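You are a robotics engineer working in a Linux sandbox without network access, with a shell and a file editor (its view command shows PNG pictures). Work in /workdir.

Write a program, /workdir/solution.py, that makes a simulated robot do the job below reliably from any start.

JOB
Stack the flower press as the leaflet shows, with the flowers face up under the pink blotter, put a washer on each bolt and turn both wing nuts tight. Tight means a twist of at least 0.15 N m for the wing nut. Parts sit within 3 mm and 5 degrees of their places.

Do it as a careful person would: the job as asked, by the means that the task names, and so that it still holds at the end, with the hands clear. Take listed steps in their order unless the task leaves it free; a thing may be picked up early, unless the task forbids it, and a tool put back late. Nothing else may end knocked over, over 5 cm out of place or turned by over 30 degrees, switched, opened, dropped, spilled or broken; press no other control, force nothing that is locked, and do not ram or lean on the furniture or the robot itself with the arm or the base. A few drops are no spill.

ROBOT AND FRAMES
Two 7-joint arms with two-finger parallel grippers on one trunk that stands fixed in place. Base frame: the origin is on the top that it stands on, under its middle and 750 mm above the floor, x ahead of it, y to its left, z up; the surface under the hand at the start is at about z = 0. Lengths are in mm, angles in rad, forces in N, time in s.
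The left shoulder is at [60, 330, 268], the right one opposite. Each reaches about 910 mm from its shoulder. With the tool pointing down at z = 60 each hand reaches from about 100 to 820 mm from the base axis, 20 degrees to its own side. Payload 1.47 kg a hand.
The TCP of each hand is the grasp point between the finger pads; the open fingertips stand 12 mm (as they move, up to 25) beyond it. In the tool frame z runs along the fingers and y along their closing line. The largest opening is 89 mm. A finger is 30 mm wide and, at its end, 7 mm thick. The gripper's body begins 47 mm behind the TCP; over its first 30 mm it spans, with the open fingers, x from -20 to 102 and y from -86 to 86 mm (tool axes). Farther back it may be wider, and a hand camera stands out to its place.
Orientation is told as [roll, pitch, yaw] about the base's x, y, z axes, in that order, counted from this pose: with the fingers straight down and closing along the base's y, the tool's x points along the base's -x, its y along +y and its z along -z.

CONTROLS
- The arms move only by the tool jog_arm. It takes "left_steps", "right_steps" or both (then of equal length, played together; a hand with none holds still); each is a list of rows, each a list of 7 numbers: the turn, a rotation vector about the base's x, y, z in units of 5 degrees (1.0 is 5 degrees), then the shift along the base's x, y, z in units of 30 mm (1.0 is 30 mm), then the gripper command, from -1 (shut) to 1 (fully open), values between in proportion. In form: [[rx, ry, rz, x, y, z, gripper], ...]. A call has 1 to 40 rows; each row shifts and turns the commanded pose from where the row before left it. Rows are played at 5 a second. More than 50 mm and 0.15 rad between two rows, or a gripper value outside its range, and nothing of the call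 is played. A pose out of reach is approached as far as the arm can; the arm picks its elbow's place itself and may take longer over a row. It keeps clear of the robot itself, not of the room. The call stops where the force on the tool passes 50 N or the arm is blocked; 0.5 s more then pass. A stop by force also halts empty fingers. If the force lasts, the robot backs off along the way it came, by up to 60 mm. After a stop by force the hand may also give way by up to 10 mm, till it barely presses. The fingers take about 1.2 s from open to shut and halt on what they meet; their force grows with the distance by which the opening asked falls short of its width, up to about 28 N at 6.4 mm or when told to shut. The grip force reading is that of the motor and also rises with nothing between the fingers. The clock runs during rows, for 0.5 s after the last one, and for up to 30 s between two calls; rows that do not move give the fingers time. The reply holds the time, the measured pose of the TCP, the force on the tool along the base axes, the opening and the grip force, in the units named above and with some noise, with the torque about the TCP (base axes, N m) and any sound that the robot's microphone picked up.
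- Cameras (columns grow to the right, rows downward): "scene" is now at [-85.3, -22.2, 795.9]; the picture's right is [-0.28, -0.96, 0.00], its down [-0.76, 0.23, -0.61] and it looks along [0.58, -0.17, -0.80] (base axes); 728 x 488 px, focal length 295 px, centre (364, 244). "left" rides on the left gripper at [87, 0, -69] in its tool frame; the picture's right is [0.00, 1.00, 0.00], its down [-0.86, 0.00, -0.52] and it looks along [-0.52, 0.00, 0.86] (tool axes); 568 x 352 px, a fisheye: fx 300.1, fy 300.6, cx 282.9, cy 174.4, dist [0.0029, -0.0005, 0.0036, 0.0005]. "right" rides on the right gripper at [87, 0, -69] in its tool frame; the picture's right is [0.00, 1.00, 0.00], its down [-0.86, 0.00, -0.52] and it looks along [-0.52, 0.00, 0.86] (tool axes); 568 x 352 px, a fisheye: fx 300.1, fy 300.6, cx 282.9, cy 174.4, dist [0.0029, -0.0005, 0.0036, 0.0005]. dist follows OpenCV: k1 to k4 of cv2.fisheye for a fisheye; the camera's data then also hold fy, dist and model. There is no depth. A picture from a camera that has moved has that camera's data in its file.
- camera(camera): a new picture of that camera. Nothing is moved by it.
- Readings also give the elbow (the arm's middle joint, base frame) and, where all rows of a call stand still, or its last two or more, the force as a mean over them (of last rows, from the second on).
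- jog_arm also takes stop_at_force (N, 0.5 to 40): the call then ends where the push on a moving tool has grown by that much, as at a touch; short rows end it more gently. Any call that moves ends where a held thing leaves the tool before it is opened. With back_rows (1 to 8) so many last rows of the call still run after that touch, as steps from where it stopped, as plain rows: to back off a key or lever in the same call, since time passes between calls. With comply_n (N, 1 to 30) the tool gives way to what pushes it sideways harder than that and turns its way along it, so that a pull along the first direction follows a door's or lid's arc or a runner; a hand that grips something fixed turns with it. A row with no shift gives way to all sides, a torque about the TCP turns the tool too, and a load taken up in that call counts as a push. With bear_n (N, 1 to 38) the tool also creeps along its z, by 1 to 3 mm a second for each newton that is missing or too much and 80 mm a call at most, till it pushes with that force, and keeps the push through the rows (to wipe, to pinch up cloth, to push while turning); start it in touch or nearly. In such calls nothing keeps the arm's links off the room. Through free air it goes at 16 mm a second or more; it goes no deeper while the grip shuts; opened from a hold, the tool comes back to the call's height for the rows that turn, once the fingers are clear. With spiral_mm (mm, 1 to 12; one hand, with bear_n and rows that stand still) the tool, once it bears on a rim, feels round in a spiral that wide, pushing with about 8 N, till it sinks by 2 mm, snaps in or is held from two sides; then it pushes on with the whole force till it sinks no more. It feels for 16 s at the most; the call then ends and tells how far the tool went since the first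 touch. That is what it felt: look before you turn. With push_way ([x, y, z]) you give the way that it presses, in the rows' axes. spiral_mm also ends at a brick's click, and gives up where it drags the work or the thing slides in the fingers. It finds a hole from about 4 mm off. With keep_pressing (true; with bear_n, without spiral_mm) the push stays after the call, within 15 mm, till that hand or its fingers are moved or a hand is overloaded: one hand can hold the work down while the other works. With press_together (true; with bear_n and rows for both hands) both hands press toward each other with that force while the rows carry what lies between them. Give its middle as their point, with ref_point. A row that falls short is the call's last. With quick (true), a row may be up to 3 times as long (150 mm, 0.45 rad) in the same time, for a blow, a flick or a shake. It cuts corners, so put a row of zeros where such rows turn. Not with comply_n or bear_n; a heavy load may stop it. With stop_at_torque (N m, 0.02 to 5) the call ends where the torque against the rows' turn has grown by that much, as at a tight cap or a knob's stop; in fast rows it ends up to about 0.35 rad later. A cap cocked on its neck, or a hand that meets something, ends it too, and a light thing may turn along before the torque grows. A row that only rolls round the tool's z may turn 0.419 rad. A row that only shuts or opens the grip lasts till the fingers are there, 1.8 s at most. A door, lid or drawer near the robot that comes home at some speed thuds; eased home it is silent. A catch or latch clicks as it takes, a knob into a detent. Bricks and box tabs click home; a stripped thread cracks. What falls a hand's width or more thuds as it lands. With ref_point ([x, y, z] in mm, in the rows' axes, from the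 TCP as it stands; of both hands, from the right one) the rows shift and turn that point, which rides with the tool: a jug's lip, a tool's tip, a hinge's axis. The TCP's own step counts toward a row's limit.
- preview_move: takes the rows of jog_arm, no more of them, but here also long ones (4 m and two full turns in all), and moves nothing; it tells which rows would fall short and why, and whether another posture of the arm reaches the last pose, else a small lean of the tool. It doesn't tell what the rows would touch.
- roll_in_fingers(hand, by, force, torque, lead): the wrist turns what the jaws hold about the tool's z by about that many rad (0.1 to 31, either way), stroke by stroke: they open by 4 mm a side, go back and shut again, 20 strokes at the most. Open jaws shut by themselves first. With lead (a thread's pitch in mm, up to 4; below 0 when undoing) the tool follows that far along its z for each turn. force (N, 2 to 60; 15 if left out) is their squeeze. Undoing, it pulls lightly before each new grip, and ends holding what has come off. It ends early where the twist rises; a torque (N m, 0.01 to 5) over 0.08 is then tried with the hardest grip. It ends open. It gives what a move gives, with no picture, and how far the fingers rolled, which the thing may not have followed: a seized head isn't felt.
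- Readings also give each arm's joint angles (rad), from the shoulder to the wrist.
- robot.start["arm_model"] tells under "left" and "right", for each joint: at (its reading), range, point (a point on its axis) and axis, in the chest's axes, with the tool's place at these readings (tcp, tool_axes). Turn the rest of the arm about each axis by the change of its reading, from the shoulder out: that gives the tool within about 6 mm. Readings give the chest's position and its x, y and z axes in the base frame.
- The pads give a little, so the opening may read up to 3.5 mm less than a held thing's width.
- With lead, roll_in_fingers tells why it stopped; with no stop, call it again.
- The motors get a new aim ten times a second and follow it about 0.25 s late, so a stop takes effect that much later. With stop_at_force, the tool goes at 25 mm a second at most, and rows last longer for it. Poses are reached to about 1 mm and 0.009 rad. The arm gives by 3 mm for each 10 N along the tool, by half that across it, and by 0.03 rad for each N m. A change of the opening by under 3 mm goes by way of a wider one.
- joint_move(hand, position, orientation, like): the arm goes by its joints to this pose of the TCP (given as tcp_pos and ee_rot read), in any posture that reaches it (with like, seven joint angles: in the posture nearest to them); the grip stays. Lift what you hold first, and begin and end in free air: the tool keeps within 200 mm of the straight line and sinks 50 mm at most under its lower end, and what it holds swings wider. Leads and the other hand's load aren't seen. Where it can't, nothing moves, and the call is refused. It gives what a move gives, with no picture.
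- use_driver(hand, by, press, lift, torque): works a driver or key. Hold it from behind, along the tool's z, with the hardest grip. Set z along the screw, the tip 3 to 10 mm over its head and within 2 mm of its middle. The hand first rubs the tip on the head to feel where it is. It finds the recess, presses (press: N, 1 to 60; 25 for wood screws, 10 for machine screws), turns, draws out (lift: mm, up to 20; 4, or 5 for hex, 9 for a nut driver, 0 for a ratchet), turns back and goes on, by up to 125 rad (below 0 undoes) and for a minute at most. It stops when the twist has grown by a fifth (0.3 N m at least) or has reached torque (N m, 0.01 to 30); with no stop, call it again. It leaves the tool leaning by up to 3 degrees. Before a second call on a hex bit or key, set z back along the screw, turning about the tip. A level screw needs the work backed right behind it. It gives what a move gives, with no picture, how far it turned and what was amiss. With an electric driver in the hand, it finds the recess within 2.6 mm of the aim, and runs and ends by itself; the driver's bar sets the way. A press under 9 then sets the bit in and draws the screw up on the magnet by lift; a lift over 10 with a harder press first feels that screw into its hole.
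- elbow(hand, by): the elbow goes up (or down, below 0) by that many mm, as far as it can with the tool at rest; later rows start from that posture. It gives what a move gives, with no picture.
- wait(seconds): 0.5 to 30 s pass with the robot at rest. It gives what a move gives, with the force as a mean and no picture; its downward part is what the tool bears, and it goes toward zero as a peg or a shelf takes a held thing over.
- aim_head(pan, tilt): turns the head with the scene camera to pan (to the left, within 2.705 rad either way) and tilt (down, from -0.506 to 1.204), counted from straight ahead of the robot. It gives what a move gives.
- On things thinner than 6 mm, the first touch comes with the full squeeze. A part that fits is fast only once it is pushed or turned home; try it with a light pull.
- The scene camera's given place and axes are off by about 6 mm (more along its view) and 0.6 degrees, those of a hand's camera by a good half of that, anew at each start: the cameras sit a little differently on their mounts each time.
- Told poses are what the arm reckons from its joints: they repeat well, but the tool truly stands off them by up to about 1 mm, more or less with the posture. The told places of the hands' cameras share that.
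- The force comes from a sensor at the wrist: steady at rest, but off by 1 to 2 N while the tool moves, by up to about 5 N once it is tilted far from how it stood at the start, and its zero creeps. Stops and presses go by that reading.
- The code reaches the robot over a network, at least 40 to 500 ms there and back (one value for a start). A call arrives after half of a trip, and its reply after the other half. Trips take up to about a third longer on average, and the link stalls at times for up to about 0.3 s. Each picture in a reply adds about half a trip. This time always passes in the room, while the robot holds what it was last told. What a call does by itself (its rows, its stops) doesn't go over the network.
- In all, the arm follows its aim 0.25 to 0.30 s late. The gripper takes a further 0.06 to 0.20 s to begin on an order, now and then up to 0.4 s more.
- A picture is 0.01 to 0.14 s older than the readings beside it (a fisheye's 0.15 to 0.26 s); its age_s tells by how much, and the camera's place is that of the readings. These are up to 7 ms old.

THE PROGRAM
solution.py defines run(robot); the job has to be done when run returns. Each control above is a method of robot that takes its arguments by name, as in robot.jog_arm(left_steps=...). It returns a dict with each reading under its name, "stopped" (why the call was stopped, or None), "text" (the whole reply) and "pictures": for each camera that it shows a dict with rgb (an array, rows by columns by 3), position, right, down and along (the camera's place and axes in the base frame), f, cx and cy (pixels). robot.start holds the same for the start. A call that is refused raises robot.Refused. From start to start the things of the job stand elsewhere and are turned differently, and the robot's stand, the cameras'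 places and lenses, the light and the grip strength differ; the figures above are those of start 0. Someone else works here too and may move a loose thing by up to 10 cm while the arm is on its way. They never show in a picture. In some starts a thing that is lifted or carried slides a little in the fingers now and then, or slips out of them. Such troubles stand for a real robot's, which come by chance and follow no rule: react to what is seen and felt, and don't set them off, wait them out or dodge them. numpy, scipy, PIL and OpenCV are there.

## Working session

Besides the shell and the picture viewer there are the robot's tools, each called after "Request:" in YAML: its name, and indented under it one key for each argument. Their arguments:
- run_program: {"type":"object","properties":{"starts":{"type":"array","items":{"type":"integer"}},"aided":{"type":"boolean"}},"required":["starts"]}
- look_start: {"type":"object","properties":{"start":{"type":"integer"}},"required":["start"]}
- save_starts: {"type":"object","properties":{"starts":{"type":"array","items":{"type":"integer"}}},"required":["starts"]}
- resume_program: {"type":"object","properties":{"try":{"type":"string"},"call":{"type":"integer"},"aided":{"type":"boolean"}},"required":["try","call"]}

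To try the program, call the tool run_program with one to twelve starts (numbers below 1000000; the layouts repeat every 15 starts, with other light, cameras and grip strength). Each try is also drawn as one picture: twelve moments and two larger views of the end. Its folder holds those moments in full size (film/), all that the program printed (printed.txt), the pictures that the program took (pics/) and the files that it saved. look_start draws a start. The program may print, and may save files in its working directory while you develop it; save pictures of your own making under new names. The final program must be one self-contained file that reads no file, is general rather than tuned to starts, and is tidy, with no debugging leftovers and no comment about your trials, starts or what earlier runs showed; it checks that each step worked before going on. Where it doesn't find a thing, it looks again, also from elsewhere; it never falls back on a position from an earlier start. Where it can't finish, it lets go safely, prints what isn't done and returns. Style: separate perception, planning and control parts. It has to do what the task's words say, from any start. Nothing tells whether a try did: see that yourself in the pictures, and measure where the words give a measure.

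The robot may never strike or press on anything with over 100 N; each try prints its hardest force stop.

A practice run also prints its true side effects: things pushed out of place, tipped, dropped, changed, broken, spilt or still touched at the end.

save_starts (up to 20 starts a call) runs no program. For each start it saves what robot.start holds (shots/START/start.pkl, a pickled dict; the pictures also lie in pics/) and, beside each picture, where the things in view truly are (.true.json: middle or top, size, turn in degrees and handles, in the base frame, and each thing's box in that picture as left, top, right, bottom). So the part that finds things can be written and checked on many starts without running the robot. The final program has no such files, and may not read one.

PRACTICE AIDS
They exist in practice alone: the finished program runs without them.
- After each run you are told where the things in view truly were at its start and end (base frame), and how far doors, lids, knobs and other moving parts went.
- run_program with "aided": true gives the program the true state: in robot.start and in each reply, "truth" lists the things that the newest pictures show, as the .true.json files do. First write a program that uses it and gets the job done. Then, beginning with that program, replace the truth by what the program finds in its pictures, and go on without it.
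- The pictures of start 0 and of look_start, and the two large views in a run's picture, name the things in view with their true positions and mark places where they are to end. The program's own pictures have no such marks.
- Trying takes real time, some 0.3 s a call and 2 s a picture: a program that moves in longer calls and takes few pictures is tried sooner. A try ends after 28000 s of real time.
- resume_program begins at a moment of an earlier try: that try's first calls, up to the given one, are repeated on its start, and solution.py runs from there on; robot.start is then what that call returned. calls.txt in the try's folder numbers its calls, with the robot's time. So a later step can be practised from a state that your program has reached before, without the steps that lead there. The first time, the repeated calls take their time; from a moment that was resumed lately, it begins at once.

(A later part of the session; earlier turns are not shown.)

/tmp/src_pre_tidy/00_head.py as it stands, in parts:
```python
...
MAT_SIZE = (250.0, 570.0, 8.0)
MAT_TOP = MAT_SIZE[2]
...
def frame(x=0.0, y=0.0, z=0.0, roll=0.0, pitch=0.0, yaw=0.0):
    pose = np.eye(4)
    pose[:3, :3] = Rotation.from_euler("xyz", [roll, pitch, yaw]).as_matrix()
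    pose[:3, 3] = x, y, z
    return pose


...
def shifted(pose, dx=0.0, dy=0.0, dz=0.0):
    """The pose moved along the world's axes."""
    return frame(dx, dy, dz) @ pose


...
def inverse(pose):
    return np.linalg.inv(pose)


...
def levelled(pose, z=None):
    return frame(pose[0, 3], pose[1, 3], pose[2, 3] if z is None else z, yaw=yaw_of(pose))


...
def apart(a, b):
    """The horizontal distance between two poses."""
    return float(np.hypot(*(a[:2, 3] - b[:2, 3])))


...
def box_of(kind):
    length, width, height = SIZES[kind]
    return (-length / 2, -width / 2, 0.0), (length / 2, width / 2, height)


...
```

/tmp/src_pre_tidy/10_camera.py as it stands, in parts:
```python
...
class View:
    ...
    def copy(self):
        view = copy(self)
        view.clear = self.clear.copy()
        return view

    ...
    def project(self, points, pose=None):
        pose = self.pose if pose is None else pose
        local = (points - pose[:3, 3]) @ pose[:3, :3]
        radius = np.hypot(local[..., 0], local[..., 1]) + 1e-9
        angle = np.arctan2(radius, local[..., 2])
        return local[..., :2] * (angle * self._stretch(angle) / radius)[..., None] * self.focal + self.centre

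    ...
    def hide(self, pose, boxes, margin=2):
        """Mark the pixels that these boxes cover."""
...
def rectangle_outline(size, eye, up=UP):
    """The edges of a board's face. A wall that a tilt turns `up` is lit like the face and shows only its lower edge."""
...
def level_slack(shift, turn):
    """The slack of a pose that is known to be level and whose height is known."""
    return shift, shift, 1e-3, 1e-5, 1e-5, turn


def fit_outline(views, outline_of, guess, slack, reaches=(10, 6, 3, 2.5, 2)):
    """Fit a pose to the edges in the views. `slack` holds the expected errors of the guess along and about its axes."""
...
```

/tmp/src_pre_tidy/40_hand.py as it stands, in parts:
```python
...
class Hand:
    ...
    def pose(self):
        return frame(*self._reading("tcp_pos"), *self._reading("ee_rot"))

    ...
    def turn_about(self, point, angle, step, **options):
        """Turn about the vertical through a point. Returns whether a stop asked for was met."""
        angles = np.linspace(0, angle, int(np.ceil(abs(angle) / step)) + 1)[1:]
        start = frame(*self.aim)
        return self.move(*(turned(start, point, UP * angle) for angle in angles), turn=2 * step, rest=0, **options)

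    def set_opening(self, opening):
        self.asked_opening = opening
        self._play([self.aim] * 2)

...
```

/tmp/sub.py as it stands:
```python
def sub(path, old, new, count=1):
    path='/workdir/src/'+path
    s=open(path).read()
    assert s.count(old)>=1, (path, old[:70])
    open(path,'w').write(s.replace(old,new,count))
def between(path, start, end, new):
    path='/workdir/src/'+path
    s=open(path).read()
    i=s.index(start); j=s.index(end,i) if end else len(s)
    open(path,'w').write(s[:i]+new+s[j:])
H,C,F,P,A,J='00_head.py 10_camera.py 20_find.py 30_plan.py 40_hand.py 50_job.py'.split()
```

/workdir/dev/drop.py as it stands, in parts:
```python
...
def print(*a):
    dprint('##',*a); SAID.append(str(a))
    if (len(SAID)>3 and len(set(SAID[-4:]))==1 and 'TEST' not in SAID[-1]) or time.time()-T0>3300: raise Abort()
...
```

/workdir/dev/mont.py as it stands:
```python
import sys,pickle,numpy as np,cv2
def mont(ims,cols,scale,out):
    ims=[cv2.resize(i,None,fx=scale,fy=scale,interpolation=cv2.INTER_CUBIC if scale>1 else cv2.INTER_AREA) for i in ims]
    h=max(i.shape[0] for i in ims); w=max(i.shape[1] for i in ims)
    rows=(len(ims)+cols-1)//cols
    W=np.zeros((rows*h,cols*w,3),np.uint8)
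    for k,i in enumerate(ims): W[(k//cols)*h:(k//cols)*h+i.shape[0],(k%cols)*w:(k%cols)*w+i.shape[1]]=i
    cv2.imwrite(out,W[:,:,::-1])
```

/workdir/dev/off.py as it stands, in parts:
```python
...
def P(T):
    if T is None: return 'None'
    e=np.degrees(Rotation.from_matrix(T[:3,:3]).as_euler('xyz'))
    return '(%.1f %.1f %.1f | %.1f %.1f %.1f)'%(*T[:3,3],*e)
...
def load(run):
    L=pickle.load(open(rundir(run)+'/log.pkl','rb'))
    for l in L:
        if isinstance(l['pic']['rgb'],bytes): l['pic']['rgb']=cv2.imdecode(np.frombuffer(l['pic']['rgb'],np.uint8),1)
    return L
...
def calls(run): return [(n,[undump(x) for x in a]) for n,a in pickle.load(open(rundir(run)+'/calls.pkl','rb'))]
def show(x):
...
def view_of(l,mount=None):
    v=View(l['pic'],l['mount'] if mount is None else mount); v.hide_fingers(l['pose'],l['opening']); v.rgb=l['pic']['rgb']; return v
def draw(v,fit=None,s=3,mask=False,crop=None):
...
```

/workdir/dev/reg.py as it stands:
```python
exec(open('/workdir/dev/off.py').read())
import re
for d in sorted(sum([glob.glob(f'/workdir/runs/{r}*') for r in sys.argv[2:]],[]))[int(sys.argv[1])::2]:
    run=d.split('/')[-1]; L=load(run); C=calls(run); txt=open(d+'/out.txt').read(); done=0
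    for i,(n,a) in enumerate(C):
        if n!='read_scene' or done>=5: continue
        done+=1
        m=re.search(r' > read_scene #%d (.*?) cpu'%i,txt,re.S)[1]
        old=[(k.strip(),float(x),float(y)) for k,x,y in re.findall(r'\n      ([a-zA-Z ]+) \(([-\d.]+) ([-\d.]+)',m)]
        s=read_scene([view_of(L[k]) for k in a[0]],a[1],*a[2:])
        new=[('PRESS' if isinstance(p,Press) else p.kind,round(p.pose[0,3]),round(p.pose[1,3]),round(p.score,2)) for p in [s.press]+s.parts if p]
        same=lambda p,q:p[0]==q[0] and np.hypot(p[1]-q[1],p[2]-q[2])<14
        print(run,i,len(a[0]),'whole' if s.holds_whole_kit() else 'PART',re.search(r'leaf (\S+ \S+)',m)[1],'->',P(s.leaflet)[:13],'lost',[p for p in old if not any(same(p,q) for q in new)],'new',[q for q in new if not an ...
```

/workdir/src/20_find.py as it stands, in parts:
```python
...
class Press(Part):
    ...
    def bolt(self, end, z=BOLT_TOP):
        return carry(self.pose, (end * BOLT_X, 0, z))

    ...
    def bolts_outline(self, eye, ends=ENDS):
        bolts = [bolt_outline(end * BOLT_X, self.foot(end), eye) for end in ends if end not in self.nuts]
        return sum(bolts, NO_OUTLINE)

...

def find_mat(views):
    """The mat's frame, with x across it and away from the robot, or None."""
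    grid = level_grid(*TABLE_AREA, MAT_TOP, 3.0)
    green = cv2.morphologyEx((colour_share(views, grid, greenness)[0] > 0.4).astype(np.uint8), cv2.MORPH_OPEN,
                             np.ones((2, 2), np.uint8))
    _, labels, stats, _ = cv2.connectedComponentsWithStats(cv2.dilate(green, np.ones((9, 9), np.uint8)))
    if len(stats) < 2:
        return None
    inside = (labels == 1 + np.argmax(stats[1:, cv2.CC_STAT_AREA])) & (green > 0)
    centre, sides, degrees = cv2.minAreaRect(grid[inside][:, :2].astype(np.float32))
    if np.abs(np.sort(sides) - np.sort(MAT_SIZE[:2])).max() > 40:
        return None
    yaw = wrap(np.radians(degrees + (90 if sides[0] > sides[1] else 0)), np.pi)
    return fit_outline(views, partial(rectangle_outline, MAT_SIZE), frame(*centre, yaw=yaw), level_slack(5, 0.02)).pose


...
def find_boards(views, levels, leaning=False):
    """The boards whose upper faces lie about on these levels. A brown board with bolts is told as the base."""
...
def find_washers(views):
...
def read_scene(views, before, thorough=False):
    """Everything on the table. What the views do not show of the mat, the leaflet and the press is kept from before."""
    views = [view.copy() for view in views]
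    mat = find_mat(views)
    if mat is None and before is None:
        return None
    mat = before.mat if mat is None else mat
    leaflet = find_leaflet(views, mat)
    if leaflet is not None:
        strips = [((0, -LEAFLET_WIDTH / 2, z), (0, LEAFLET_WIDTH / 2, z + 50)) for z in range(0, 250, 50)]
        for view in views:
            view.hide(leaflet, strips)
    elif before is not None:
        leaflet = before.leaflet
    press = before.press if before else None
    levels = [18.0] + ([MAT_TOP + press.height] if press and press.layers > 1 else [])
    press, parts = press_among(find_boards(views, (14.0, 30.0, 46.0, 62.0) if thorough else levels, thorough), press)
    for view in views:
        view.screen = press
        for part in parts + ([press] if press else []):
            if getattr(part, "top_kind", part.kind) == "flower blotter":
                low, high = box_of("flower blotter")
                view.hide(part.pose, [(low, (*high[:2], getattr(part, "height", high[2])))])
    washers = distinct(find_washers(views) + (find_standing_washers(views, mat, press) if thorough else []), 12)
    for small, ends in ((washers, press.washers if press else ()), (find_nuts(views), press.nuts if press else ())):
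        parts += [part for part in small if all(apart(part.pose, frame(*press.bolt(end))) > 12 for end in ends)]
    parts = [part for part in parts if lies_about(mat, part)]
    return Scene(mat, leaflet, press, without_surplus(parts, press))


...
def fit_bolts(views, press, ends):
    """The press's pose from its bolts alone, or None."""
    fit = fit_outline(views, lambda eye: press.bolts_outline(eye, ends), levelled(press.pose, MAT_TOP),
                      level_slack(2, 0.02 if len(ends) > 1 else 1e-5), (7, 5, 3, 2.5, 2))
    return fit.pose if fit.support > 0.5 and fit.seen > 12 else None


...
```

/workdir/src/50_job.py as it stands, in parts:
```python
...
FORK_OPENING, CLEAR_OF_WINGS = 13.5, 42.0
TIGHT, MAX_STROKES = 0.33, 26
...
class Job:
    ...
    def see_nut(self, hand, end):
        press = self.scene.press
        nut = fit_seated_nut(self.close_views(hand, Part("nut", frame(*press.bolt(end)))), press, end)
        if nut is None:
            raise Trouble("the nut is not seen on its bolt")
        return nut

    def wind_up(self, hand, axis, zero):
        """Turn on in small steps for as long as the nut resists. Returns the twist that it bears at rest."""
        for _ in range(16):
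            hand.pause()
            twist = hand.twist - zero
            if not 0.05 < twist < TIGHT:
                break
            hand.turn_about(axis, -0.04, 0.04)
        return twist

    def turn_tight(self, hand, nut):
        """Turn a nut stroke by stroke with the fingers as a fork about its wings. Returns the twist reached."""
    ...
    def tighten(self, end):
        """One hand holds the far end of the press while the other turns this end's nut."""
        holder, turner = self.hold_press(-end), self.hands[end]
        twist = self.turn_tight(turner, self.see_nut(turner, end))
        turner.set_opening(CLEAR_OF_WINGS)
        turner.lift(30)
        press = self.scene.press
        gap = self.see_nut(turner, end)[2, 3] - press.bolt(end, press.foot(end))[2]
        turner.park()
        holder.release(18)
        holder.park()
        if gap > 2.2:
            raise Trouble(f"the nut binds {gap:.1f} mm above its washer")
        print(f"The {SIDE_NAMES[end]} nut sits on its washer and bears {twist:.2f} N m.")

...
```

```bash
cd /workdir && cat > /tmp/v3.py <<'EOF'
exec(open('/workdir/dev/off.py').read())
import re
def align(views,mat,slack):
    out=[]
    for view in views:
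        view=view.copy()
        fit=fit_outline([view],partial(rectangle_outline,MAT_SIZE),mat,slack,(6,3,2.5,2))
        view.pose=mat@inverse(fit.pose)@view.pose; out.append(view); view.fit=fit
    return out
for run in ('022_start127','022_start121','021_start105','021_start113','022_start126','022_start118'):
    L=load(run); C=calls(run)
    a=[a for n,a in C if n=='read_scene'][1]
    views=[view_of(L[k]) for k in a[0]]
    mat=find_mat(views)
    print(run,P(mat))
    for name,vs in (('plain',views),('6dof',align(views,mat,(2,2,2,.004,.004,.005))),('4dof',align(views,mat,(2,2,2,1e-5,1e-5,.005)))):
        if name!='plain': print('   ',[(P(inverse(mat)@v.fit.pose),round(v.fit.support,2)) for v in vs])
        b=find_boards(vs,[18.0])+find_washers(vs)
        print(name,' '.join('%s(%.0f %.0f %.0f)%.2f'%(p.kind[:2],*p.pose[:3,3],p.score) for p in sorted(b,key=lambda p:(p.kind,p.pose[0,3]))))
EOF
python /tmp/v3.py
```

```text
022_start127 (450.1 -41.2 0.0 | -0.0 0.0 0.1)
plain ba(361 -118 7)0.72 fl(362 153 14)0.67 pi(450 154 14)0.60 sp(364 -237 17)0.74 sp(535 -237 16)0.63 to(449 -237 16)0.71 wa(519 -92 13)0.62 wa(520 9 8)0.59
    [('(-2.7 -0.6 -3.0 | -0.2 0.0 0.1)', np.float64(0.97)), ('(-1.8 -2.0 -1.2 | -0.3 0.2 0.1)', np.float64(0.79)), ('(0.4 0.5 0.3 | -0.1 0.0 -0.1)', np.float64(0.95)), ('(0.2 0.7 0.1 | -0.2 0.1 0.0)', np.float64(0.9))]
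6dof ba(362 -116 8)0.89 fl(364 154 17)0.97 pi(450 154 16)0.98 sp(308 -13 20)0.57 sp(365 -236 17)1.00 sp(537 -236 17)0.99 to(450 -236 17)0.95 wa(520 9 16)0.83 wa(520 -91 16)0.95
    [('(-2.7 -0.7 -3.1 | -0.0 -0.0 0.1)', np.float64(0.97)), ('(-1.8 -3.5 -1.6 | -0.0 0.0 0.1)', np.float64(0.77)), ('(0.3 0.6 0.3 | -0.0 0.0 -0.1)', np.float64(0.95)), ('(0.1 0.1 0.4 | -0.0 0.0 0.0)', np.float64(0.9))]
4dof ba(362 -115 9)0.80 fl(365 154 17)0.93 pi(450 154 17)0.95 sp(309 -12 21)0.55 sp(365 -235 18)0.94 sp(537 -235 17)0.97 to(450 -236 18)0.86 wa(520 10 18)0.78 wa(520 -90 16)0.82
022_start121 (449.4 59.4 -0.0 | -0.0 0.0 0.1)
plain ba(385 58 6)0.62 fl(363 255 16)0.73 pi(449 255 15)0.76 sp(364 -136 15)0.77 sp(537 -136 15)0.81 to(451 -136 16)0.74 wa(520 109 15)0.65 wa(520 9 15)0.68
    [('(2.5 0.1 -2.5 | -0.1 -0.1 -0.1)', np.float64(0.95)), ('(1.9 -0.2 -1.3 | -0.2 -0.0 -0.1)', np.float64(0.98)), ('(0.0 0.4 -0.2 | -0.0 0.0 0.0)', np.float64(0.97)), ('(-0.5 0.2 -0.3 | -0.1 0.1 0.0)', np.float64(0.97))]
6dof ba(383 57 9)0.84 fl(363 254 16)1.00 pi(449 254 16)1.00 sp(363 -136 16)1.00 sp(536 -135 16)1.00 to(450 -135 17)0.98 wa(519 109 16)0.92 wa(519 9 16)0.98
    [('(2.6 0.2 -2.4 | -0.0 -0.0 -0.1)', np.float64(0.95)), ('(2.0 -0.8 -1.7 | -0.0 -0.0 -0.1)', np.float64(1.0)), ('(0.0 0.4 -0.2 | -0.0 0.0 0.0)', np.float64(0.97)), ('(-0.6 -0.4 -0.2 | -0.0 0.0 0.0)', np.float64(0.97))]
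4dof ba(384 57 9)0.81 fl(364 255 17)0.99 pi(449 255 17)1.00 sp(363 -136 16)1.00 sp(536 -135 16)0.99 to(449 -135 17)0.97 wa(519 110 17)0.91 wa(519 10 17)0.93
021_start105 (451.8 26.9 -0.0 | 0.0 0.0 -1.5)
plain ba(347 55 7)0.60 fl(368 222 17)0.64 pi(453 221 17)0.71 sp(363 -167 16)0.60 sp(536 -170 16)0.72 to(450 -168 16)0.65 wa(519 -26 15)0.62 wa(521 75 16)0.63
    [('(2.5 0.1 -0.5 | 0.1 -0.0 0.5)', np.float64(0.9)), ('(1.4 0.9 0.2 | 0.2 -0.3 0.5)', np.float64(0.97)), ('(-1.9 -1.1 -0.8 | -0.1 0.0 0.5)', np.float64(0.91)), ('(-1.4 -1.0 -0.2 | -0.1 0.0 0.6)', np.float64(0.88))]
6dof ba(345 54 9)0.76 fl(366 250 4)0.64 fl(371 224 17)1.00 pi(457 222 17)0.98 sp(361 -166 16)0.99 sp(533 -170 17)1.00 to(447 -168 17)1.00 wa(215 -575 -3)0.53 wa(520 -25 16)0.95 wa(523 75 16)0.94
    [('(2.5 0.1 -0.7 | 0.0 -0.0 0.5)', np.float64(0.9)), ('(1.4 1.7 0.5 | 0.0 -0.0 0.4)', np.float64(0.95)), ('(-2.0 -1.2 -0.7 | -0.0 0.0 0.5)', np.float64(0.91)), ('(-1.4 -1.4 -0.1 | -0.0 0.0 0.6)', np.float64(0.9))]
4dof ba(345 54 8)0.76 fl(366 250 3)0.66 fl(371 224 17)0.95 pi(457 222 17)0.98 sp(361 -166 16)0.93 sp(533 -170 17)0.94 to(447 -168 17)0.97 wa(521 -26 15)0.86 wa(523 75 16)0.95
021_start113 (456.2 68.8 -0.0 | -0.0 0.0 -0.0)
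plain ba(425 123 7)0.56 fl(371 264 17)0.70 pi(457 264 16)0.77 sp(370 -126 16)0.75 sp(544 -126 15)0.86 to(458 -126 16)0.85 wa(527 119 15)0.62 wa(529 20 10)0.65
    [('(2.7 0.5 -2.6 | -0.0 -0.0 -0.2)', np.float64(0.96)), ('(2.5 -0.1 -1.2 | -0.2 0.2 -0.2)', np.float64(1.0)), ('(-0.1 0.1 -0.3 | -0.1 0.1 -0.1)', np.float64(1.0)), ('(0.2 0.7 -0.1 | -0.0 0.5 0.0)', np.float64(0.98))]
6dof ba(423 122 9)0.92 fl(370 264 16)1.00 pi(457 264 16)1.00 sp(370 -126 17)1.00 sp(471 -634 10)0.57 sp(542 -126 16)1.00 to(456 -126 17)1.00 wa(526 119 15)0.91 wa(527 19 15)0.91
    [('(2.7 0.5 -2.5 | -0.0 -0.0 -0.2)', np.float64(0.96)), ('(2.5 -0.5 -1.5 | -0.0 0.0 -0.2)', np.float64(1.0)), ('(-0.2 -0.0 -0.3 | -0.0 0.0 -0.1)', np.float64(1.0)), ('(-0.1 0.5 -0.3 | -0.0 0.0 0.1)', np.float64(0.92))]
4dof ba(424 122 9)0.92 fl(371 264 17)1.00 pi(457 264 16)1.00 sp(370 -126 17)1.00 sp(471 -634 10)0.58 sp(543 -126 16)0.99 to(456 -126 17)0.98 wa(527 119 15)0.90 wa(527 19 15)0.88
022_start126 (453.1 -42.1 0.0 | -0.0 0.0 -1.2)
plain ba(393 -19 8)0.78 fl(372 155 16)0.66 pi(457 153 15)0.64 sp(363 -235 17)0.91 sp(535 -239 16)0.99 to(449 -237 17)0.95 wa(523 -94 15)0.86 wa(525 6 14)0.80
    [('(1.2 0.6 -2.1 | -0.2 -0.0 -0.2)', np.float64(0.97)), ('(0.7 -0.4 -0.9 | -0.2 0.0 -0.2)', np.float64(0.74)), ('(-0.3 0.9 0.2 | -0.1 0.0 0.0)', np.float64(0.95)), ('(-0.3 0.6 -0.2 | -0.2 0.1 0.0)', np.float64(0.92))]
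6dof ba(393 -20 9)0.92 fl(372 154 17)0.95 pi(457 153 17)0.97 sp(363 -235 17)0.99 sp(535 -239 17)0.99 to(449 -237 17)0.93 wa(522 -94 16)0.87 wa(524 6 16)0.89
    [('(1.2 0.5 -2.1 | -0.0 -0.0 -0.2)', np.float64(0.97)), ('(0.7 -1.4 -0.9 | -0.0 0.0 -0.2)', np.float64(0.77)), ('(-0.4 1.0 0.1 | -0.0 0.0 0.0)', np.float64(0.95)), ('(-0.4 -0.1 0.2 | -0.0 0.0 0.0)', np.float64(0.9))]
4dof ba(393 -19 8)0.87 fl(372 155 17)0.95 pi(458 153 17)0.93 sp(363 -235 17)0.96 sp(535 -238 16)0.97 to(449 -237 17)0.88 wa(523 -93 15)0.77 wa(524 7 17)0.81
022_start118 (449.4 9.4 -0.0 | -0.0 -0.0 0.1)
plain ba(414 10 8)0.86 fl(363 204 16)0.98 pi(449 204 16)0.99 sp(296 79 -4)0.56 sp(364 -185 16)1.00 sp(536 -185 16)1.00 to(450 -185 17)1.00 wa(519 60 16)0.90 wa(520 -40 16)0.98
    [('(-0.1 0.8 -1.2 | -0.0 -0.0 0.0)', np.float64(1.0)), ('(0.1 0.6 -0.7 | -0.1 -0.0 0.0)', np.float64(0.97)), ('(0.1 -0.2 -0.7 | -0.1 0.0 -0.0)', np.float64(1.0)), ('(-0.1 0.2 -0.8 | -0.1 0.0 0.0)', np.float64(0.78))]
6dof ba(414 9 9)0.85 fl(363 204 17)0.98 pi(449 204 17)0.99 sp(364 -186 17)1.00 sp(536 -185 17)1.00 to(450 -185 17)1.00 wa(519 59 16)0.93 wa(520 -40 16)0.98
    [('(-0.1 0.8 -1.2 | -0.0 -0.0 0.0)', np.float64(1.0)), ('(0.1 0.4 -0.8 | -0.0 -0.0 0.0)', np.float64(0.97)), ('(0.1 -0.2 -0.7 | -0.0 0.0 0.0)', np.float64(1.0)), ('(-0.2 -0.1 -0.7 | -0.0 0.0 0.0)', np.float64(0.78))]
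4dof ba(414 10 9)0.86 fl(363 204 17)0.98 pi(449 205 17)0.99 sp(364 -186 17)1.00 sp(536 -185 17)1.00 to(450 -185 17)0.99 wa(519 60 16)0.90 wa(520 -40 16)0.98
```

```bash
cd /workdir && cat > /tmp/e3.py <<'EOF'
exec(open('/tmp/sub.py').read())
sub(F,'''    return fit_outline(views, partial(rectangle_outline, MAT_SIZE), frame(*centre, yaw=yaw), level_slack(5, 0.02)).pose
''','''    return fit_outline(views, mat_outline, frame(*centre, yaw=yaw), level_slack(5, 0.02)).pose


def align_on_mat(views, mat):
    """Shift the cameras a little, so that they all see the mat at one place. Returns the mat's frame there."""
    fits = [fit_outline([view], mat_outline, mat, (2, 2, 2, 0.004, 0.004, 0.005)) for view in views]
    seen = [fit.pose if fit.support > 0.5 else mat for fit in fits]
    mean = levelled(np.mean(seen, 0), 0.0)
    for view, pose in zip(views, seen):
        view.pose = mean @ inverse(pose) @ view.pose
    return mean
''')
sub(F,'''def find_mat(views):
''','''def mat_outline(eye):
    return rectangle_outline(MAT_SIZE, eye)


def find_mat(views):
''')
sub(F,'''    mat = before.mat if mat is None else mat
''','''    mat = align_on_mat(views, before.mat if mat is None else mat)
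''')
sub(J,'''        twist = self.turn_tight(turner, self.see_nut(turner, end))
        turner.set_opening(CLEAR_OF_WINGS)
''','''        nut = self.see_nut(turner, end)
        try:
            twist = self.turn_tight(turner, nut)
        finally:
            turner.set_opening(CLEAR_OF_WINGS)
''')
sub(J,'''            hand.turn_about(axis, -0.04, 0.04)
''','''            hand.turn_about(axis, -0.04, 0.04, stop_at_torque=2 * TIGHT)
''')
EOF
python /tmp/e3.py; ls runs | sed 's/_.*//' | uniq -c | tr '\n' ' '; (timeout 560 python dev/reg.py 0 022_ > /tmp/r0.txt 2>&1 &  timeout 560 python dev/reg.py 1 022_ > /tmp/r1.txt 2>&1; wait); cat /tmp/r0.txt /tmp/r1.txt | cut -c1-220
```

```text
      1 002       1 003       1 004       1 005       1 006       2 007       1 008       1 009       1 010       8 011       2 012       2 013       7 014       2 015       6 016      12 017      12 018      12 019      12 020      12 021      12 022 022_start117 0 4 whole (270.4 4.0 -> (269.0 4.0 0. lost [] new []
022_start117 3 4 whole (269.8 2.0 -> (269.4 4.0 0. lost [] new []
022_start119 0 4 whole (295.2 -44.0 -> (296.1 -44.0  lost [] new [('PRESS', 386, -103, 1.0)]
022_start119 3 4 whole (297.4 -42.0 -> (297.4 -44.0  lost [] new []
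022_start119 69 4 whole (297.4 -44.0 -> (297.4 -44.0  lost [] new []
022_start121 0 4 whole (277.8 -6.0 -> (277.1 -4.0 0 lost [] new [('top', 455, -136, np.float64(0.72))]
022_start121 3 4 whole (274.5 -2.0 -> (273.5 -2.0 0 lost [] new []
022_start121 6 4 whole (274.4 -2.0 -> (271.4 -4.0 0 lost [] new []
022_start121 7 4 whole (274.4 -2.0 -> (271.6 -6.0 0 lost [] new []
022_start123 0 4 whole (274.0 40.0 -> (270.2 38.0 0 lost [] new []
022_start123 3 4 whole (270.4 40.0 -> (270.5 40.0 0 lost [] new []
022_start123 101 4 whole (270.5 40.0 -> (270.6 40.0 0 lost [] new []
022_start125 0 4 whole (278.3 -8.0 -> (277.3 -8.0 0 lost [] new []
022_start125 3 4 whole (276.4 -8.0 -> (276.4 -8.0 0 lost [] new []
022_start125 9 4 whole (276.3 -8.0 -> (276.4 -8.0 0 lost [] new []
022_start125 10 4 whole (276.3 -10.0 -> (276.3 -8.0 0 lost [] new []
022_start127 0 4 whole (272.9 -42.0 -> (268.1 -40.0  lost [] new [('pink blotter', 449, 156, np.float64(0.86))]
022_start127 3 4 whole (267.1 -44.0 -> (266.2 -42.0  lost [] new []
022_start127 41 4 PART (266.8 -44.0 -> (265.8 -42.0  lost [] new [('top', 449, -236, np.float64(0.92))]
022_start127 42 8 PART (268.8 -44.0 -> (268.1 -42.0  lost [] new [('spacer', 500, -130, np.float64(0.96))]
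022_start127 44 4 PART (267.1 -44.0 -> (266.2 -44.0  lost [] new []
022_start118 0 4 PART (272.9 -12.0 -> (274.1 -10.0  lost [('spacer', 532.0, -179.8)] new []
022_start118 3 4 whole (268.2 -10.0 -> (268.2 -10.0  lost [] new []
022_start120 0 4 whole (273.4 60.0 -> (270.5 58.0 0 lost [] new [('PRESS', 345, 52, 1.0)]
022_start120 3 4 whole (268.2 60.0 -> (266.3 58.0 0 lost [] new []
022_start120 51 4 whole (270.3 60.0 -> (269.2 58.0 0 lost [('top', 459.0, -130.8)] new [('top', 462, -91, np.float64(0.93))]
022_start120 54 4 whole (268.3 60.0 -> (266.5 62.0 0 lost [] new []
022_start120 96 4 whole (268.2 60.0 -> (266.2 58.0 0 lost [] new []
022_start122 0 4 whole (279.6 -30.0 -> (278.5 -32.0  lost [] new []
022_start122 3 4 whole (281.0 -30.0 -> (278.8 -30.0  lost [] new []
022_start124 0 4 whole (296.9 12.0 -> (296.8 12.0 0 lost [] new [('PRESS', 592, 137, 1.0), ('pink blotter', 450, 103, np.float64(0.99)), ('washer', 519, -42, np.float64(0.99)), ('washer', 519, -142, np.float64(0.98))]
022_start124 3 4 whole (297.1 12.0 -> (295.2 12.0 0 lost [] new []
022_start124 128 4 whole (295.2 14.0 -> (295.2 12.0 0 lost [] new []
022_start126 0 4 whole (276.5 -2.0 -> (272.9 -6.0 0 lost [] new [('spacer', 363, -236, np.float64(1.0)), ('top', 449, -238, np.float64(0.93))]
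022_start126 3 4 whole (273.8 -6.0 -> (272.3 -4.0 0 lost [] new []
022_start128 0 4 whole (287.8 12.0 -> (284.5 10.0 0 lost [] new []
022_start128 3 4 whole (281.6 10.0 -> (279.9 10.0 0 lost [] new []
```

```bash
cd /workdir && (nohup python dev/reg.py 0 019_ 020_ 018_ > /tmp/r2.txt 2>&1 &) ; cat > /tmp/v4.py <<'EOF'
exec(open('/workdir/dev/off.py').read())
L=load('022_start118'); C=calls('022_start118')
a=C[0][1]; views=[view_of(L[k]) for k in a[0]]
mat=find_mat(views); print(P(mat))
for v in views:
    f=fit_outline([v],mat_outline,mat,(2,2,2,.004,.004,.005)); print(P(f.pose),f.support)
print(show(read_scene(views,None)))
L=load('022_start119'); C=calls('022_start119')
n,a=C[64]; print(n,a[0],show(a[1]),a[2])
press=a[1]; views=[]
for k in a[0]:
    v=view_of(L[k]); l=L[k]; v.hide(l['pose']@l['load'][1],[box_of(l['load'][0])]); views.append(v)
fit=fit_outline(views,lambda eye:press.bolts_outline(eye,a[2]),levelled(press.pose,MAT_TOP),level_slack(2,1e-5),(7,5,3,2.5,2))
print(P(fit.pose),fit.support,fit.seen)
ims=[draw(v,fit,s=6,mask=True,crop=(*v.project(press.bolt(1)),60)) for v in views]
cv2.imwrite('/tmp/a.png',np.hstack(ims)[...,::-1])
EOF
python /tmp/v4.py
```

```text
(453.9 6.6 -0.0 | -0.0 -0.0 0.2)
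(449.8 14.9 -0.3 | 0.1 0.0 0.3) 0.7666666666666667
(451.7 5.1 -0.5 | -0.1 -0.2 0.6) 0.4666666666666667
(455.0 6.4 2.5 | -0.1 0.0 0.2) 1.0
(453.8 6.5 1.6 | -0.3 -0.1 0.2) 0.7833333333333333
mat (453.1 8.6 0.0 | 0.0 0.0 0.2) leaf (274.1 -10.0 0.0 | 0.0 -27.0 0.0)
      None
      nut (324.5 10.6 1.9 | 27.8 48.4 -159.8) s0.80
      flower blotter (366.4 203.5 16.5 | -0.1 0.5 90.5) s0.72
      pink blotter (452.3 203.8 16.5 | -0.2 0.3 90.3) s0.68
      spacer (365.7 -189.9 12.0 | -0.1 0.0 90.1) s0.67
      washer (523.3 -40.7 16.9 | -1.1 0.9 -0.0) s0.59
      washer (523.0 58.8 16.0 | -1.9 -0.8 0.0) s0.57
      nut (476.4 61.3 6.3 | 15.7 -8.9 43.8) s0.47
fit_bolts [78, 79] PRESS (421.0 -92.1 8.0 | 0.0 0.0 90.2) L5 w[] n[] s0.94 (1,)
(421.1 -91.8 8.0 | 0.0 0.0 90.2) 0.41304347826086957 46.0
```

View /tmp/a.png

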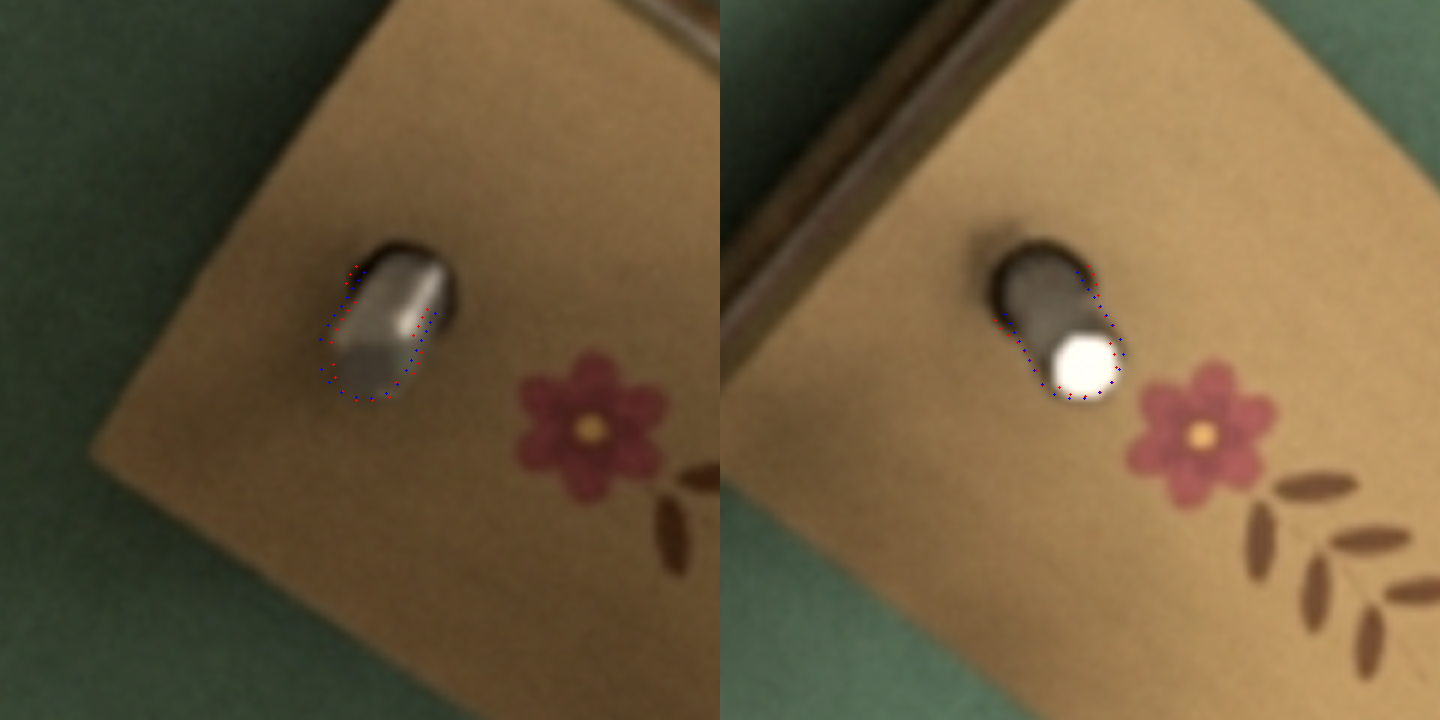

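```bash
cd /workdir && cat > /tmp/v5.py <<'EOF'
exec(open('/workdir/dev/off.py').read())
for d in sorted(glob.glob('/workdir/runs/022_*')+glob.glob('/workdir/runs/021_*')):
    run=d.split('/')[-1]; L=load(run); C=calls(run); out=[]
    for n,a in C:
        if n!='fit_bolts': continue
        press=a[1]; views=[]
        for k in a[0]:
            v=view_of(L[k]); l=L[k]; v.hide(l['pose']@l['load'][1],[box_of(l['load'][0])]); views.append(v)
        fit=fit_outline(views,lambda eye:press.bolts_outline(eye,a[2]),levelled(press.pose,MAT_TOP),level_slack(2,.02 if len(a[2])>1 else 1e-5),(7,5,3,2.5,2))
        out.append('%s%.2f/%.1f'%('' if len(a[2])>1 else '*',fit.support,apart(fit.pose,press.pose)))
    print(run[-3:],' '.join(out),flush=True)
EOF
python /tmp/v5.py
```

```text
105 0.97/1.7 0.90/1.8 0.90/1.0 0.93/1.5 0.90/0.1 *0.74/1.6 *0.74/1.5 *0.76/2.0 *0.87/0.7
106 0.91/0.5 0.96/0.5 0.85/0.4 0.87/0.8 0.91/0.5 0.96/0.7 0.89/0.5 *0.80/0.6 *0.78/0.2 *0.76/0.7 *0.68/0.5
107 0.93/0.1 0.97/0.3 0.92/0.0 0.91/0.4 0.93/0.2 0.83/0.3 *0.78/0.9 *0.83/0.5 *0.74/0.1 *0.82/1.1
108 0.98/0.4 0.93/1.9 0.82/0.2 0.96/1.5 0.92/0.5 *0.87/1.3 *0.57/1.8 *0.87/1.1 *0.58/2.4
109 0.93/2.2 0.90/1.5 0.85/0.1 0.89/2.6 0.92/0.6 *0.72/0.3 *0.59/0.3 *0.63/0.1 *0.74/0.1 *0.79/0.8 *0.76/0.6
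110 0.92/0.9 0.99/0.4 0.93/0.8 0.92/0.3 0.90/0.4 0.83/0.2 0.93/0.6 0.89/0.6 *0.78/1.2 *0.87/1.0 *0.84/0.4 *0.66/0.2 *0.92/0.7
111 0.93/0.2 0.86/0.5 0.78/0.1 0.93/0.8 0.90/0.5 0.87/0.4 *0.85/0.5 *0.72/0.6 *0.97/0.8 *0.92/1.1
112 0.92/0.5 0.94/0.5 0.77/0.3 0.90/0.3 0.82/1.1 *0.91/0.4 *0.70/0.5 *0.79/0.5 *0.87/0.5
113 0.97/0.6 0.93/0.9 0.94/0.5 0.87/0.9 0.84/0.3 *0.76/1.1 *0.80/0.6 *0.87/0.7 *0.82/0.2 *0.79/1.2 *0.79/0.4
114 0.99/0.7 0.94/0.6 0.88/0.2 0.97/0.8 0.93/0.6 *0.72/0.5 *0.83/0.7 *0.95/0.8 *0.84/0.5 *0.89/0.5 *0.89/0.2
115 0.96/1.1 0.78/0.8 0.91/0.8 0.91/1.3 1.00/1.4 *0.74/1.2 *0.74/0.6 *0.79/0.3 *0.84/0.1
116 0.97/0.2 0.88/1.1 0.96/0.2 0.90/0.9 0.79/0.3 *0.76/0.4 *0.76/0.1 *0.78/0.6 *0.87/0.3 *0.92/0.5 *0.92/0.4
117 0.98/1.6 0.99/1.1 0.86/0.2 0.84/1.9 0.93/0.1 0.90/0.4 *0.74/1.4 *0.74/0.8 *0.87/0.1 *0.82/1.0
118 0.90/1.7 0.87/1.5 0.90/0.3 0.89/1.3 0.85/1.0 *0.65/0.9 *0.72/1.1 *0.74/1.1 *0.74/0.1 *0.82/1.7
119 0.96/0.3 0.96/0.4 0.91/0.3 0.93/1.3 0.85/0.6 *0.41/0.3 *0.52/0.6 *0.65/0.9 *0.70/0.3 *0.70/0.2 *0.74/1.3 *0.89/0.6 *0.92/0.3
120 0.99/1.3 0.98/1.2 0.88/0.2 0.91/1.9 0.90/1.9 *0.63/2.2 *0.76/0.9 *0.82/0.4 *0.95/0.6
121 0.96/1.5 0.94/1.3 0.95/0.6 0.94/1.8 0.93/0.1 *0.72/2.0 *0.63/0.8 *0.84/0.4 *0.92/0.7 *0.84/0.2
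122 0.94/0.5 0.92/1.7 0.97/0.1 0.97/1.9 0.89/1.1 *0.78/1.6 *0.70/2.0 *0.82/0.5 *0.87/1.6
123 0.99/0.1 0.93/0.1 0.93/0.6 0.90/0.6 0.87/0.3 0.84/0.4 *0.91/0.4 *0.74/1.1 *0.89/1.0 *0.89/0.7 *0.95/0.3
124 0.94/0.5 0.93/0.9 0.91/0.3 0.89/0.7 0.85/0.5 *0.67/0.8 *0.61/0.4 *0.63/0.5 *0.78/0.4 *0.87/0.7 *0.84/0.8 *0.92/0.1
125 0.94/0.3 0.92/1.7 0.86/0.8 0.89/1.4 0.89/0.2 0.85/0.5 *0.78/2.0 *0.78/0.6 *0.71/0.9 *0.82/0.6
126 0.98/0.4 0.95/0.4 0.87/0.4 0.84/0.5 0.92/0.3 *0.59/1.1 *0.74/0.9 *0.76/1.4 *0.74/0.5 *0.84/0.1 *0.71/0.2
127 0.91/0.4 0.92/1.7 0.91/0.2 0.93/0.5 0.82/0.0 *0.72/2.6 *0.52/0.5 *0.63/0.9 *0.58/1.9 *0.74/1.1 *0.63/1.1
128 0.92/0.6 0.91/0.7 0.92/0.2 0.93/0.7 0.88/0.2 *0.74/0.8 *0.78/0.9 *0.76/0.2 *0.67/0.1 *0.79/0.2 *0.84/0.2 *0.89/0.2 *0.82/0.2 *0.89/1.1
```

```bash
cd /workdir && cat > /tmp/v6.py <<'EOF'
exec(open('/workdir/dev/off.py').read())
rng=np.random.default_rng(0); res=[]
for d in sorted(glob.glob('/workdir/runs/022_*')):
    run=d.split('/')[-1]; L=load(run); C=calls(run)
    for n,a in C:
        if n!='fit_bolts' or len(a[2])>1: continue
        press=a[1]; views=[]
        for k in a[0]:
            v=view_of(L[k]); l=L[k]; v.hide(l['pose']@l['load'][1],[box_of(l['load'][0])]); views.append(v)
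        for _ in range(8):
            r=rng.uniform(8,50); t=rng.uniform(0,6.28); st=shifted(levelled(press.pose,MAT_TOP),r*np.cos(t),r*np.sin(t))
            fit=fit_outline(views,lambda eye:press.bolts_outline(eye,a[2]),st,level_slack(2,1e-5),(7,5,3,2.5,2))
            if fit.seen>12 and apart(fit.pose,press.pose)>4: res.append((fit.support,apart(fit.pose,st)))
res=np.array(res); print(len(res),np.percentile(res[:,0],[50,75,90,95,99]))
for th in (.3,.35,.4,.45,.5): print(th,(res[:,0]>th).mean(),((res[:,0]>th)&(res[:,1]<2)).mean())
EOF
python /tmp/v6.py; cat /tmp/r2.txt | grep -v "lost \[\] new \[\]" | cut -c1-230
```

```text
522 [0.08695652 0.18421053 0.26086957 0.28947368 0.39130435]
0.3 0.04980842911877394 0.03065134099616858
0.35 0.02681992337164751 0.017241379310344827
0.4 0.009578544061302681 0.005747126436781609
0.45 0.0019157088122605363 0.0
0.5 0.0 0.0
018_start47 0 4 whole (279.7 -30.0 -> (280.1 -30.0  lost [] new [('PRESS', 413, -12, 1.0)]
```

```bash
cd /workdir && cat > /tmp/e4.py <<'EOF'
exec(open('/tmp/sub.py').read())
sub(F,'''    return fit.pose if fit.support > 0.5 and fit.seen > 12 else None
''','''    return fit.pose if fit.support > 0.35 and fit.seen > 12 else None
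''')
EOF
python /tmp/e4.py; cat > /tmp/v7.py <<'EOF'
exec(open('/workdir/dev/off.py').read())
for d in sorted(glob.glob('/workdir/runs/022_*')+glob.glob('/workdir/runs/021_*')):
    run=d.split('/')[-1]; L=load(run); C=calls(run); out=[]
    for a in [a for n,a in C if n=='read_scene'][:2]:
        views=[view_of(L[k]) for k in a[0]]; mat=find_mat(views)
        for slack,reach in (((2,2,2,.004,.004,.005),(10,6,3,2.5,2)),((4,4,6,.006,.006,.008),(14,10,6,3,2))):
            out.append(' '.join('%.2f'%fit_outline([v],mat_outline,mat,slack,reach).support for v in views[:4]))
    print(run[-3:],' | '.join(out),flush=True)
EOF
python /tmp/v7.py
```

```text
105 0.93 0.70 0.91 0.92 | 0.93 0.65 0.91 0.85 | 0.90 0.97 0.91 0.88 | 0.90 0.97 0.91 0.88
106 0.95 1.00 0.97 0.97 | 0.95 1.00 0.97 0.97 | 0.95 1.00 0.97 0.93 | 0.95 1.00 0.97 0.73
107 0.97 0.78 0.95 0.92 | 0.97 0.78 0.95 0.92 | 0.97 0.79 0.95 0.92 | 0.97 0.79 1.00 0.92
108 0.97 0.77 0.95 0.92 | 0.97 0.77 0.95 0.92 | 0.97 0.78 0.95 0.92 | 0.97 0.77 0.95 0.92
109 0.93 0.90 0.91 0.94 | 0.93 0.90 0.91 0.94 | 0.93 0.90 0.90 0.96 | 0.93 0.90 0.90 0.96
110 0.94 0.78 0.86 0.88 | 0.94 0.78 0.86 0.90 | 0.94 0.77 0.85 0.90 | 0.94 0.73 0.85 0.90
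111 0.97 0.75 0.95 0.92 | 0.97 0.75 0.95 0.92 | 0.97 0.77 0.93 0.93 | 0.97 0.75 0.93 0.93
112 0.97 0.79 0.95 0.90 | 0.97 0.79 0.95 0.90 | 0.97 0.77 0.95 0.92 | 0.97 0.78 0.95 0.92
113 1.00 1.00 1.00 1.00 | 1.00 1.00 1.00 0.95 | 0.96 1.00 1.00 0.98 | 0.96 1.00 1.00 0.95
114 0.95 0.95 1.00 1.00 | 0.95 1.00 1.00 1.00 | 0.95 1.00 1.00 1.00 | 0.95 1.00 1.00 1.00
115 0.95 1.00 0.84 0.90 | 0.95 1.00 0.97 0.90 | 1.00 1.00 0.97 0.87 | 1.00 1.00 0.97 0.87
116 1.00 0.85 0.93 0.89 | 1.00 0.85 0.95 0.89 | 1.00 0.84 0.93 0.88 | 1.00 0.85 0.93 0.88
117 1.00 1.00 1.00 0.77 | 1.00 1.00 0.98 0.79 | 1.00 1.00 0.97 0.77 | 1.00 1.00 0.97 0.79
118 0.77 0.47 1.00 0.78 | 1.00 0.97 1.00 0.78 | 1.00 0.97 1.00 0.78 | 1.00 0.98 1.00 0.78
119 1.00 0.93 1.00 0.98 | 1.00 0.93 0.82 1.00 | 0.98 0.93 1.00 0.98 | 1.00 0.93 1.00 0.98
120 0.83 0.97 0.91 0.98 | 0.90 0.97 0.91 0.97 | 0.90 0.97 0.91 0.95 | 0.90 0.97 0.91 0.93
121 0.95 1.00 0.97 0.50 | 0.95 1.00 0.97 0.95 | 0.95 0.97 0.97 0.97 | 0.95 0.98 0.97 0.68
122 0.97 0.77 0.95 0.92 | 0.97 0.77 0.95 0.92 | 0.97 0.79 0.95 0.92 | 0.97 0.79 0.95 0.92
123 0.97 0.73 0.95 0.92 | 0.97 0.77 0.95 0.92 | 0.97 0.75 0.95 0.92 | 0.97 0.75 0.95 0.92
124 0.95 0.88 0.91 0.96 | 0.95 0.88 0.91 0.96 | 0.93 0.88 0.91 0.96 | 0.90 0.85 0.91 0.96
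125 0.94 0.77 0.80 0.90 | 0.94 0.75 0.80 0.90 | 0.94 0.73 0.85 0.90 | 0.94 0.73 0.85 0.90
126 0.97 0.78 0.95 0.92 | 0.97 0.78 0.95 0.92 | 0.97 0.74 0.95 0.92 | 0.97 0.74 0.95 0.93
127 0.80 0.79 0.95 0.92 | 0.97 0.75 0.95 0.92 | 0.97 0.80 0.95 0.90 | 0.97 0.75 0.95 0.90
128 1.00 1.00 1.00 1.00 | 1.00 1.00 1.00 1.00 | 1.00 1.00 1.00 0.98 | 1.00 1.00 1.00 0.98
```

```bash
cd /workdir && (nohup python dev/reg.py 1 019_ 020_ 018_ > /tmp/r3.txt 2>&1 &) ; sleep 570; wc -l /tmp/r2.txt /tmp/r3.txt
```

```text
  30 /tmp/r2.txt
  25 /tmp/r3.txt
  55 total
```

```bash
sleep 560; wc -l /tmp/r2.txt /tmp/r3.txt; pgrep -f reg.py; cat /tmp/r2.txt /tmp/r3.txt | grep -v "lost \[\]" | sed 's/np.float64//g' | cut -c1-230
```

```text
  55 /tmp/r2.txt
  44 /tmp/r3.txt
  99 total
9514
9602
018_start53 56 4 whole (284.4 4.0 -> (281.8 8.0 0. lost [('nut', 275.5, 326.8)] new [('nut', 265, 347, 0.87)]
019_start60 0 4 PART (265.7 72.0 -> (270.0 54.0 0 lost [('PRESS', 347.9, 58.0), ('top', 453.0, -166.0), ('washer', 516.2, -25.8)] new [('washer', 525, 76, (0.59))]
019_start60 1 8 PART (270.7 64.0 -> (270.6 58.0 0 lost [('top', 452.7, -165.9), ('washer', 517.8, 73.8)] new [('spacer', 538, -170, (0.65)), ('spacer', 361, -165, (0.62))]
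019_start62 0 4 whole (282.1 -14.0 -> (282.8 -26.0  lost [('nut', 380.1, 132.2)] new [('PRESS', 414, -11, 1.0), ('flower blotter', 373, 148, (0.93)), ('washer', 541, -86, (0.82)), ('washer', 535, 13, (0.82)), ('nut', 554, -47, 0.6
019_start68 3 4 whole (281.4 10.0 -> (279.4 12.0 0 lost [('nut', 271.5, 330.1)] new [('nut', 266, 344, 0.88)]
019_start68 9 4 whole (283.6 12.0 -> (279.6 12.0 0 lost [('nut', 271.7, 331.9)] new [('nut', 266, 345, 0.87)]
019_start68 75 4 whole (283.4 14.0 -> (279.6 12.0 0 lost [('nut', 271.4, 330.1)] new [('nut', 264, 347, 0.9)]
019_start70 0 4 PART (263.0 21.9 -> (263.4 29.9 0 lost [('PRESS', 425.9, 48.9), ('spacer', 388.5, -113.2)] new [('pink blotter', 461, 282, (0.77)), ('washer', 543, 41, (0.62)), ('spacer', 567, -109, (0.62))]
019_start70 1 8 PART (263.6 16.0 -> (264.0 30.0 0 lost [('spacer', 389.3, -114.8)] new [('washer', 543, 40, (0.64)), ('spacer', 566, -104, (0.62)), ('washer', 538, 140, (0.6))]
019_start73 0 4 whole (271.5 -12.0 -> (271.6 -6.0 0 lost [('nut', 365.1, 191.6)] new [('PRESS', 418, 13, 1.0), ('flower blotter', 367, 208, (0.97)), ('nut', 328, 23, 0.74)]
018_start46 0 4 PART (270.5 -16.0 -> (274.1 -2.0 0 lost [('pink blotter', 449.7, 255.2)] new [('PRESS', 388, 57, 1.0), ('flower blotter', 366, 254, (0.55))]
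018_start46 1 8 PART (270.8 -18.0 -> (270.9 -6.0 0 lost [('flower blotter', 363.7, 255.0), ('washer', 523.0, 107.5), ('nut', 307.6, 235.0)] new [('washer', 243, -213, (0.7)), ('nut', 365, 239, 0.45)]
018_start50 1 8 whole (279.2 -4.0 -> (279.7 -8.0 0 lost [('washer', 519.0, 10.9)] new [('spacer', 538, -234, (0.96)), ('washer', 244, -216, (0.67))]
018_start55 1 8 PART (266.8 20.0 -> (267.0 24.0 0 lost [('pink blotter', 463.0, 274.5), ('washer', 539.2, 132.9), ('washer', 543.6, 33.5)] new [('washer', 240, -183, (0.77)), ('washer', 298, -132, (0.71))]
019_start61 0 4 whole (277.4 -10.0 -> (272.7 -4.0 0 lost [('nut', 309.8, 224.7)] new [('spacer', 365, -136, (1.0)), ('washer', 521, 8, (0.95)), ('nut', 299, 239, 0.79)]
019_start61 1 8 whole (276.9 -4.0 -> (276.0 -4.0 0 lost [('nut', 309.8, 224.7)] new [('PRESS', 385, 56, 1.0), ('washer', 272, -216, (0.91)), ('nut', 298, 238, 0.78)]
019_start63 0 4 whole (270.0 38.0 -> (267.1 42.0 0 lost [('flower blotter', 355.8, 170.7)] new [('spacer', 362, -233, (1.0)), ('flower blotter', 363, 157, (0.99)), ('washer', 518, -89, (0.98))]
019_start69 0 4 whole (280.9 -24.0 -> (279.8 -36.0  lost [('washer', 649.8, 173.0)] new [('PRESS', 404, 19, 1.0), ('spacer', 535, -134, (0.96)), ('washer', 521, 111, (0.72))]
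```

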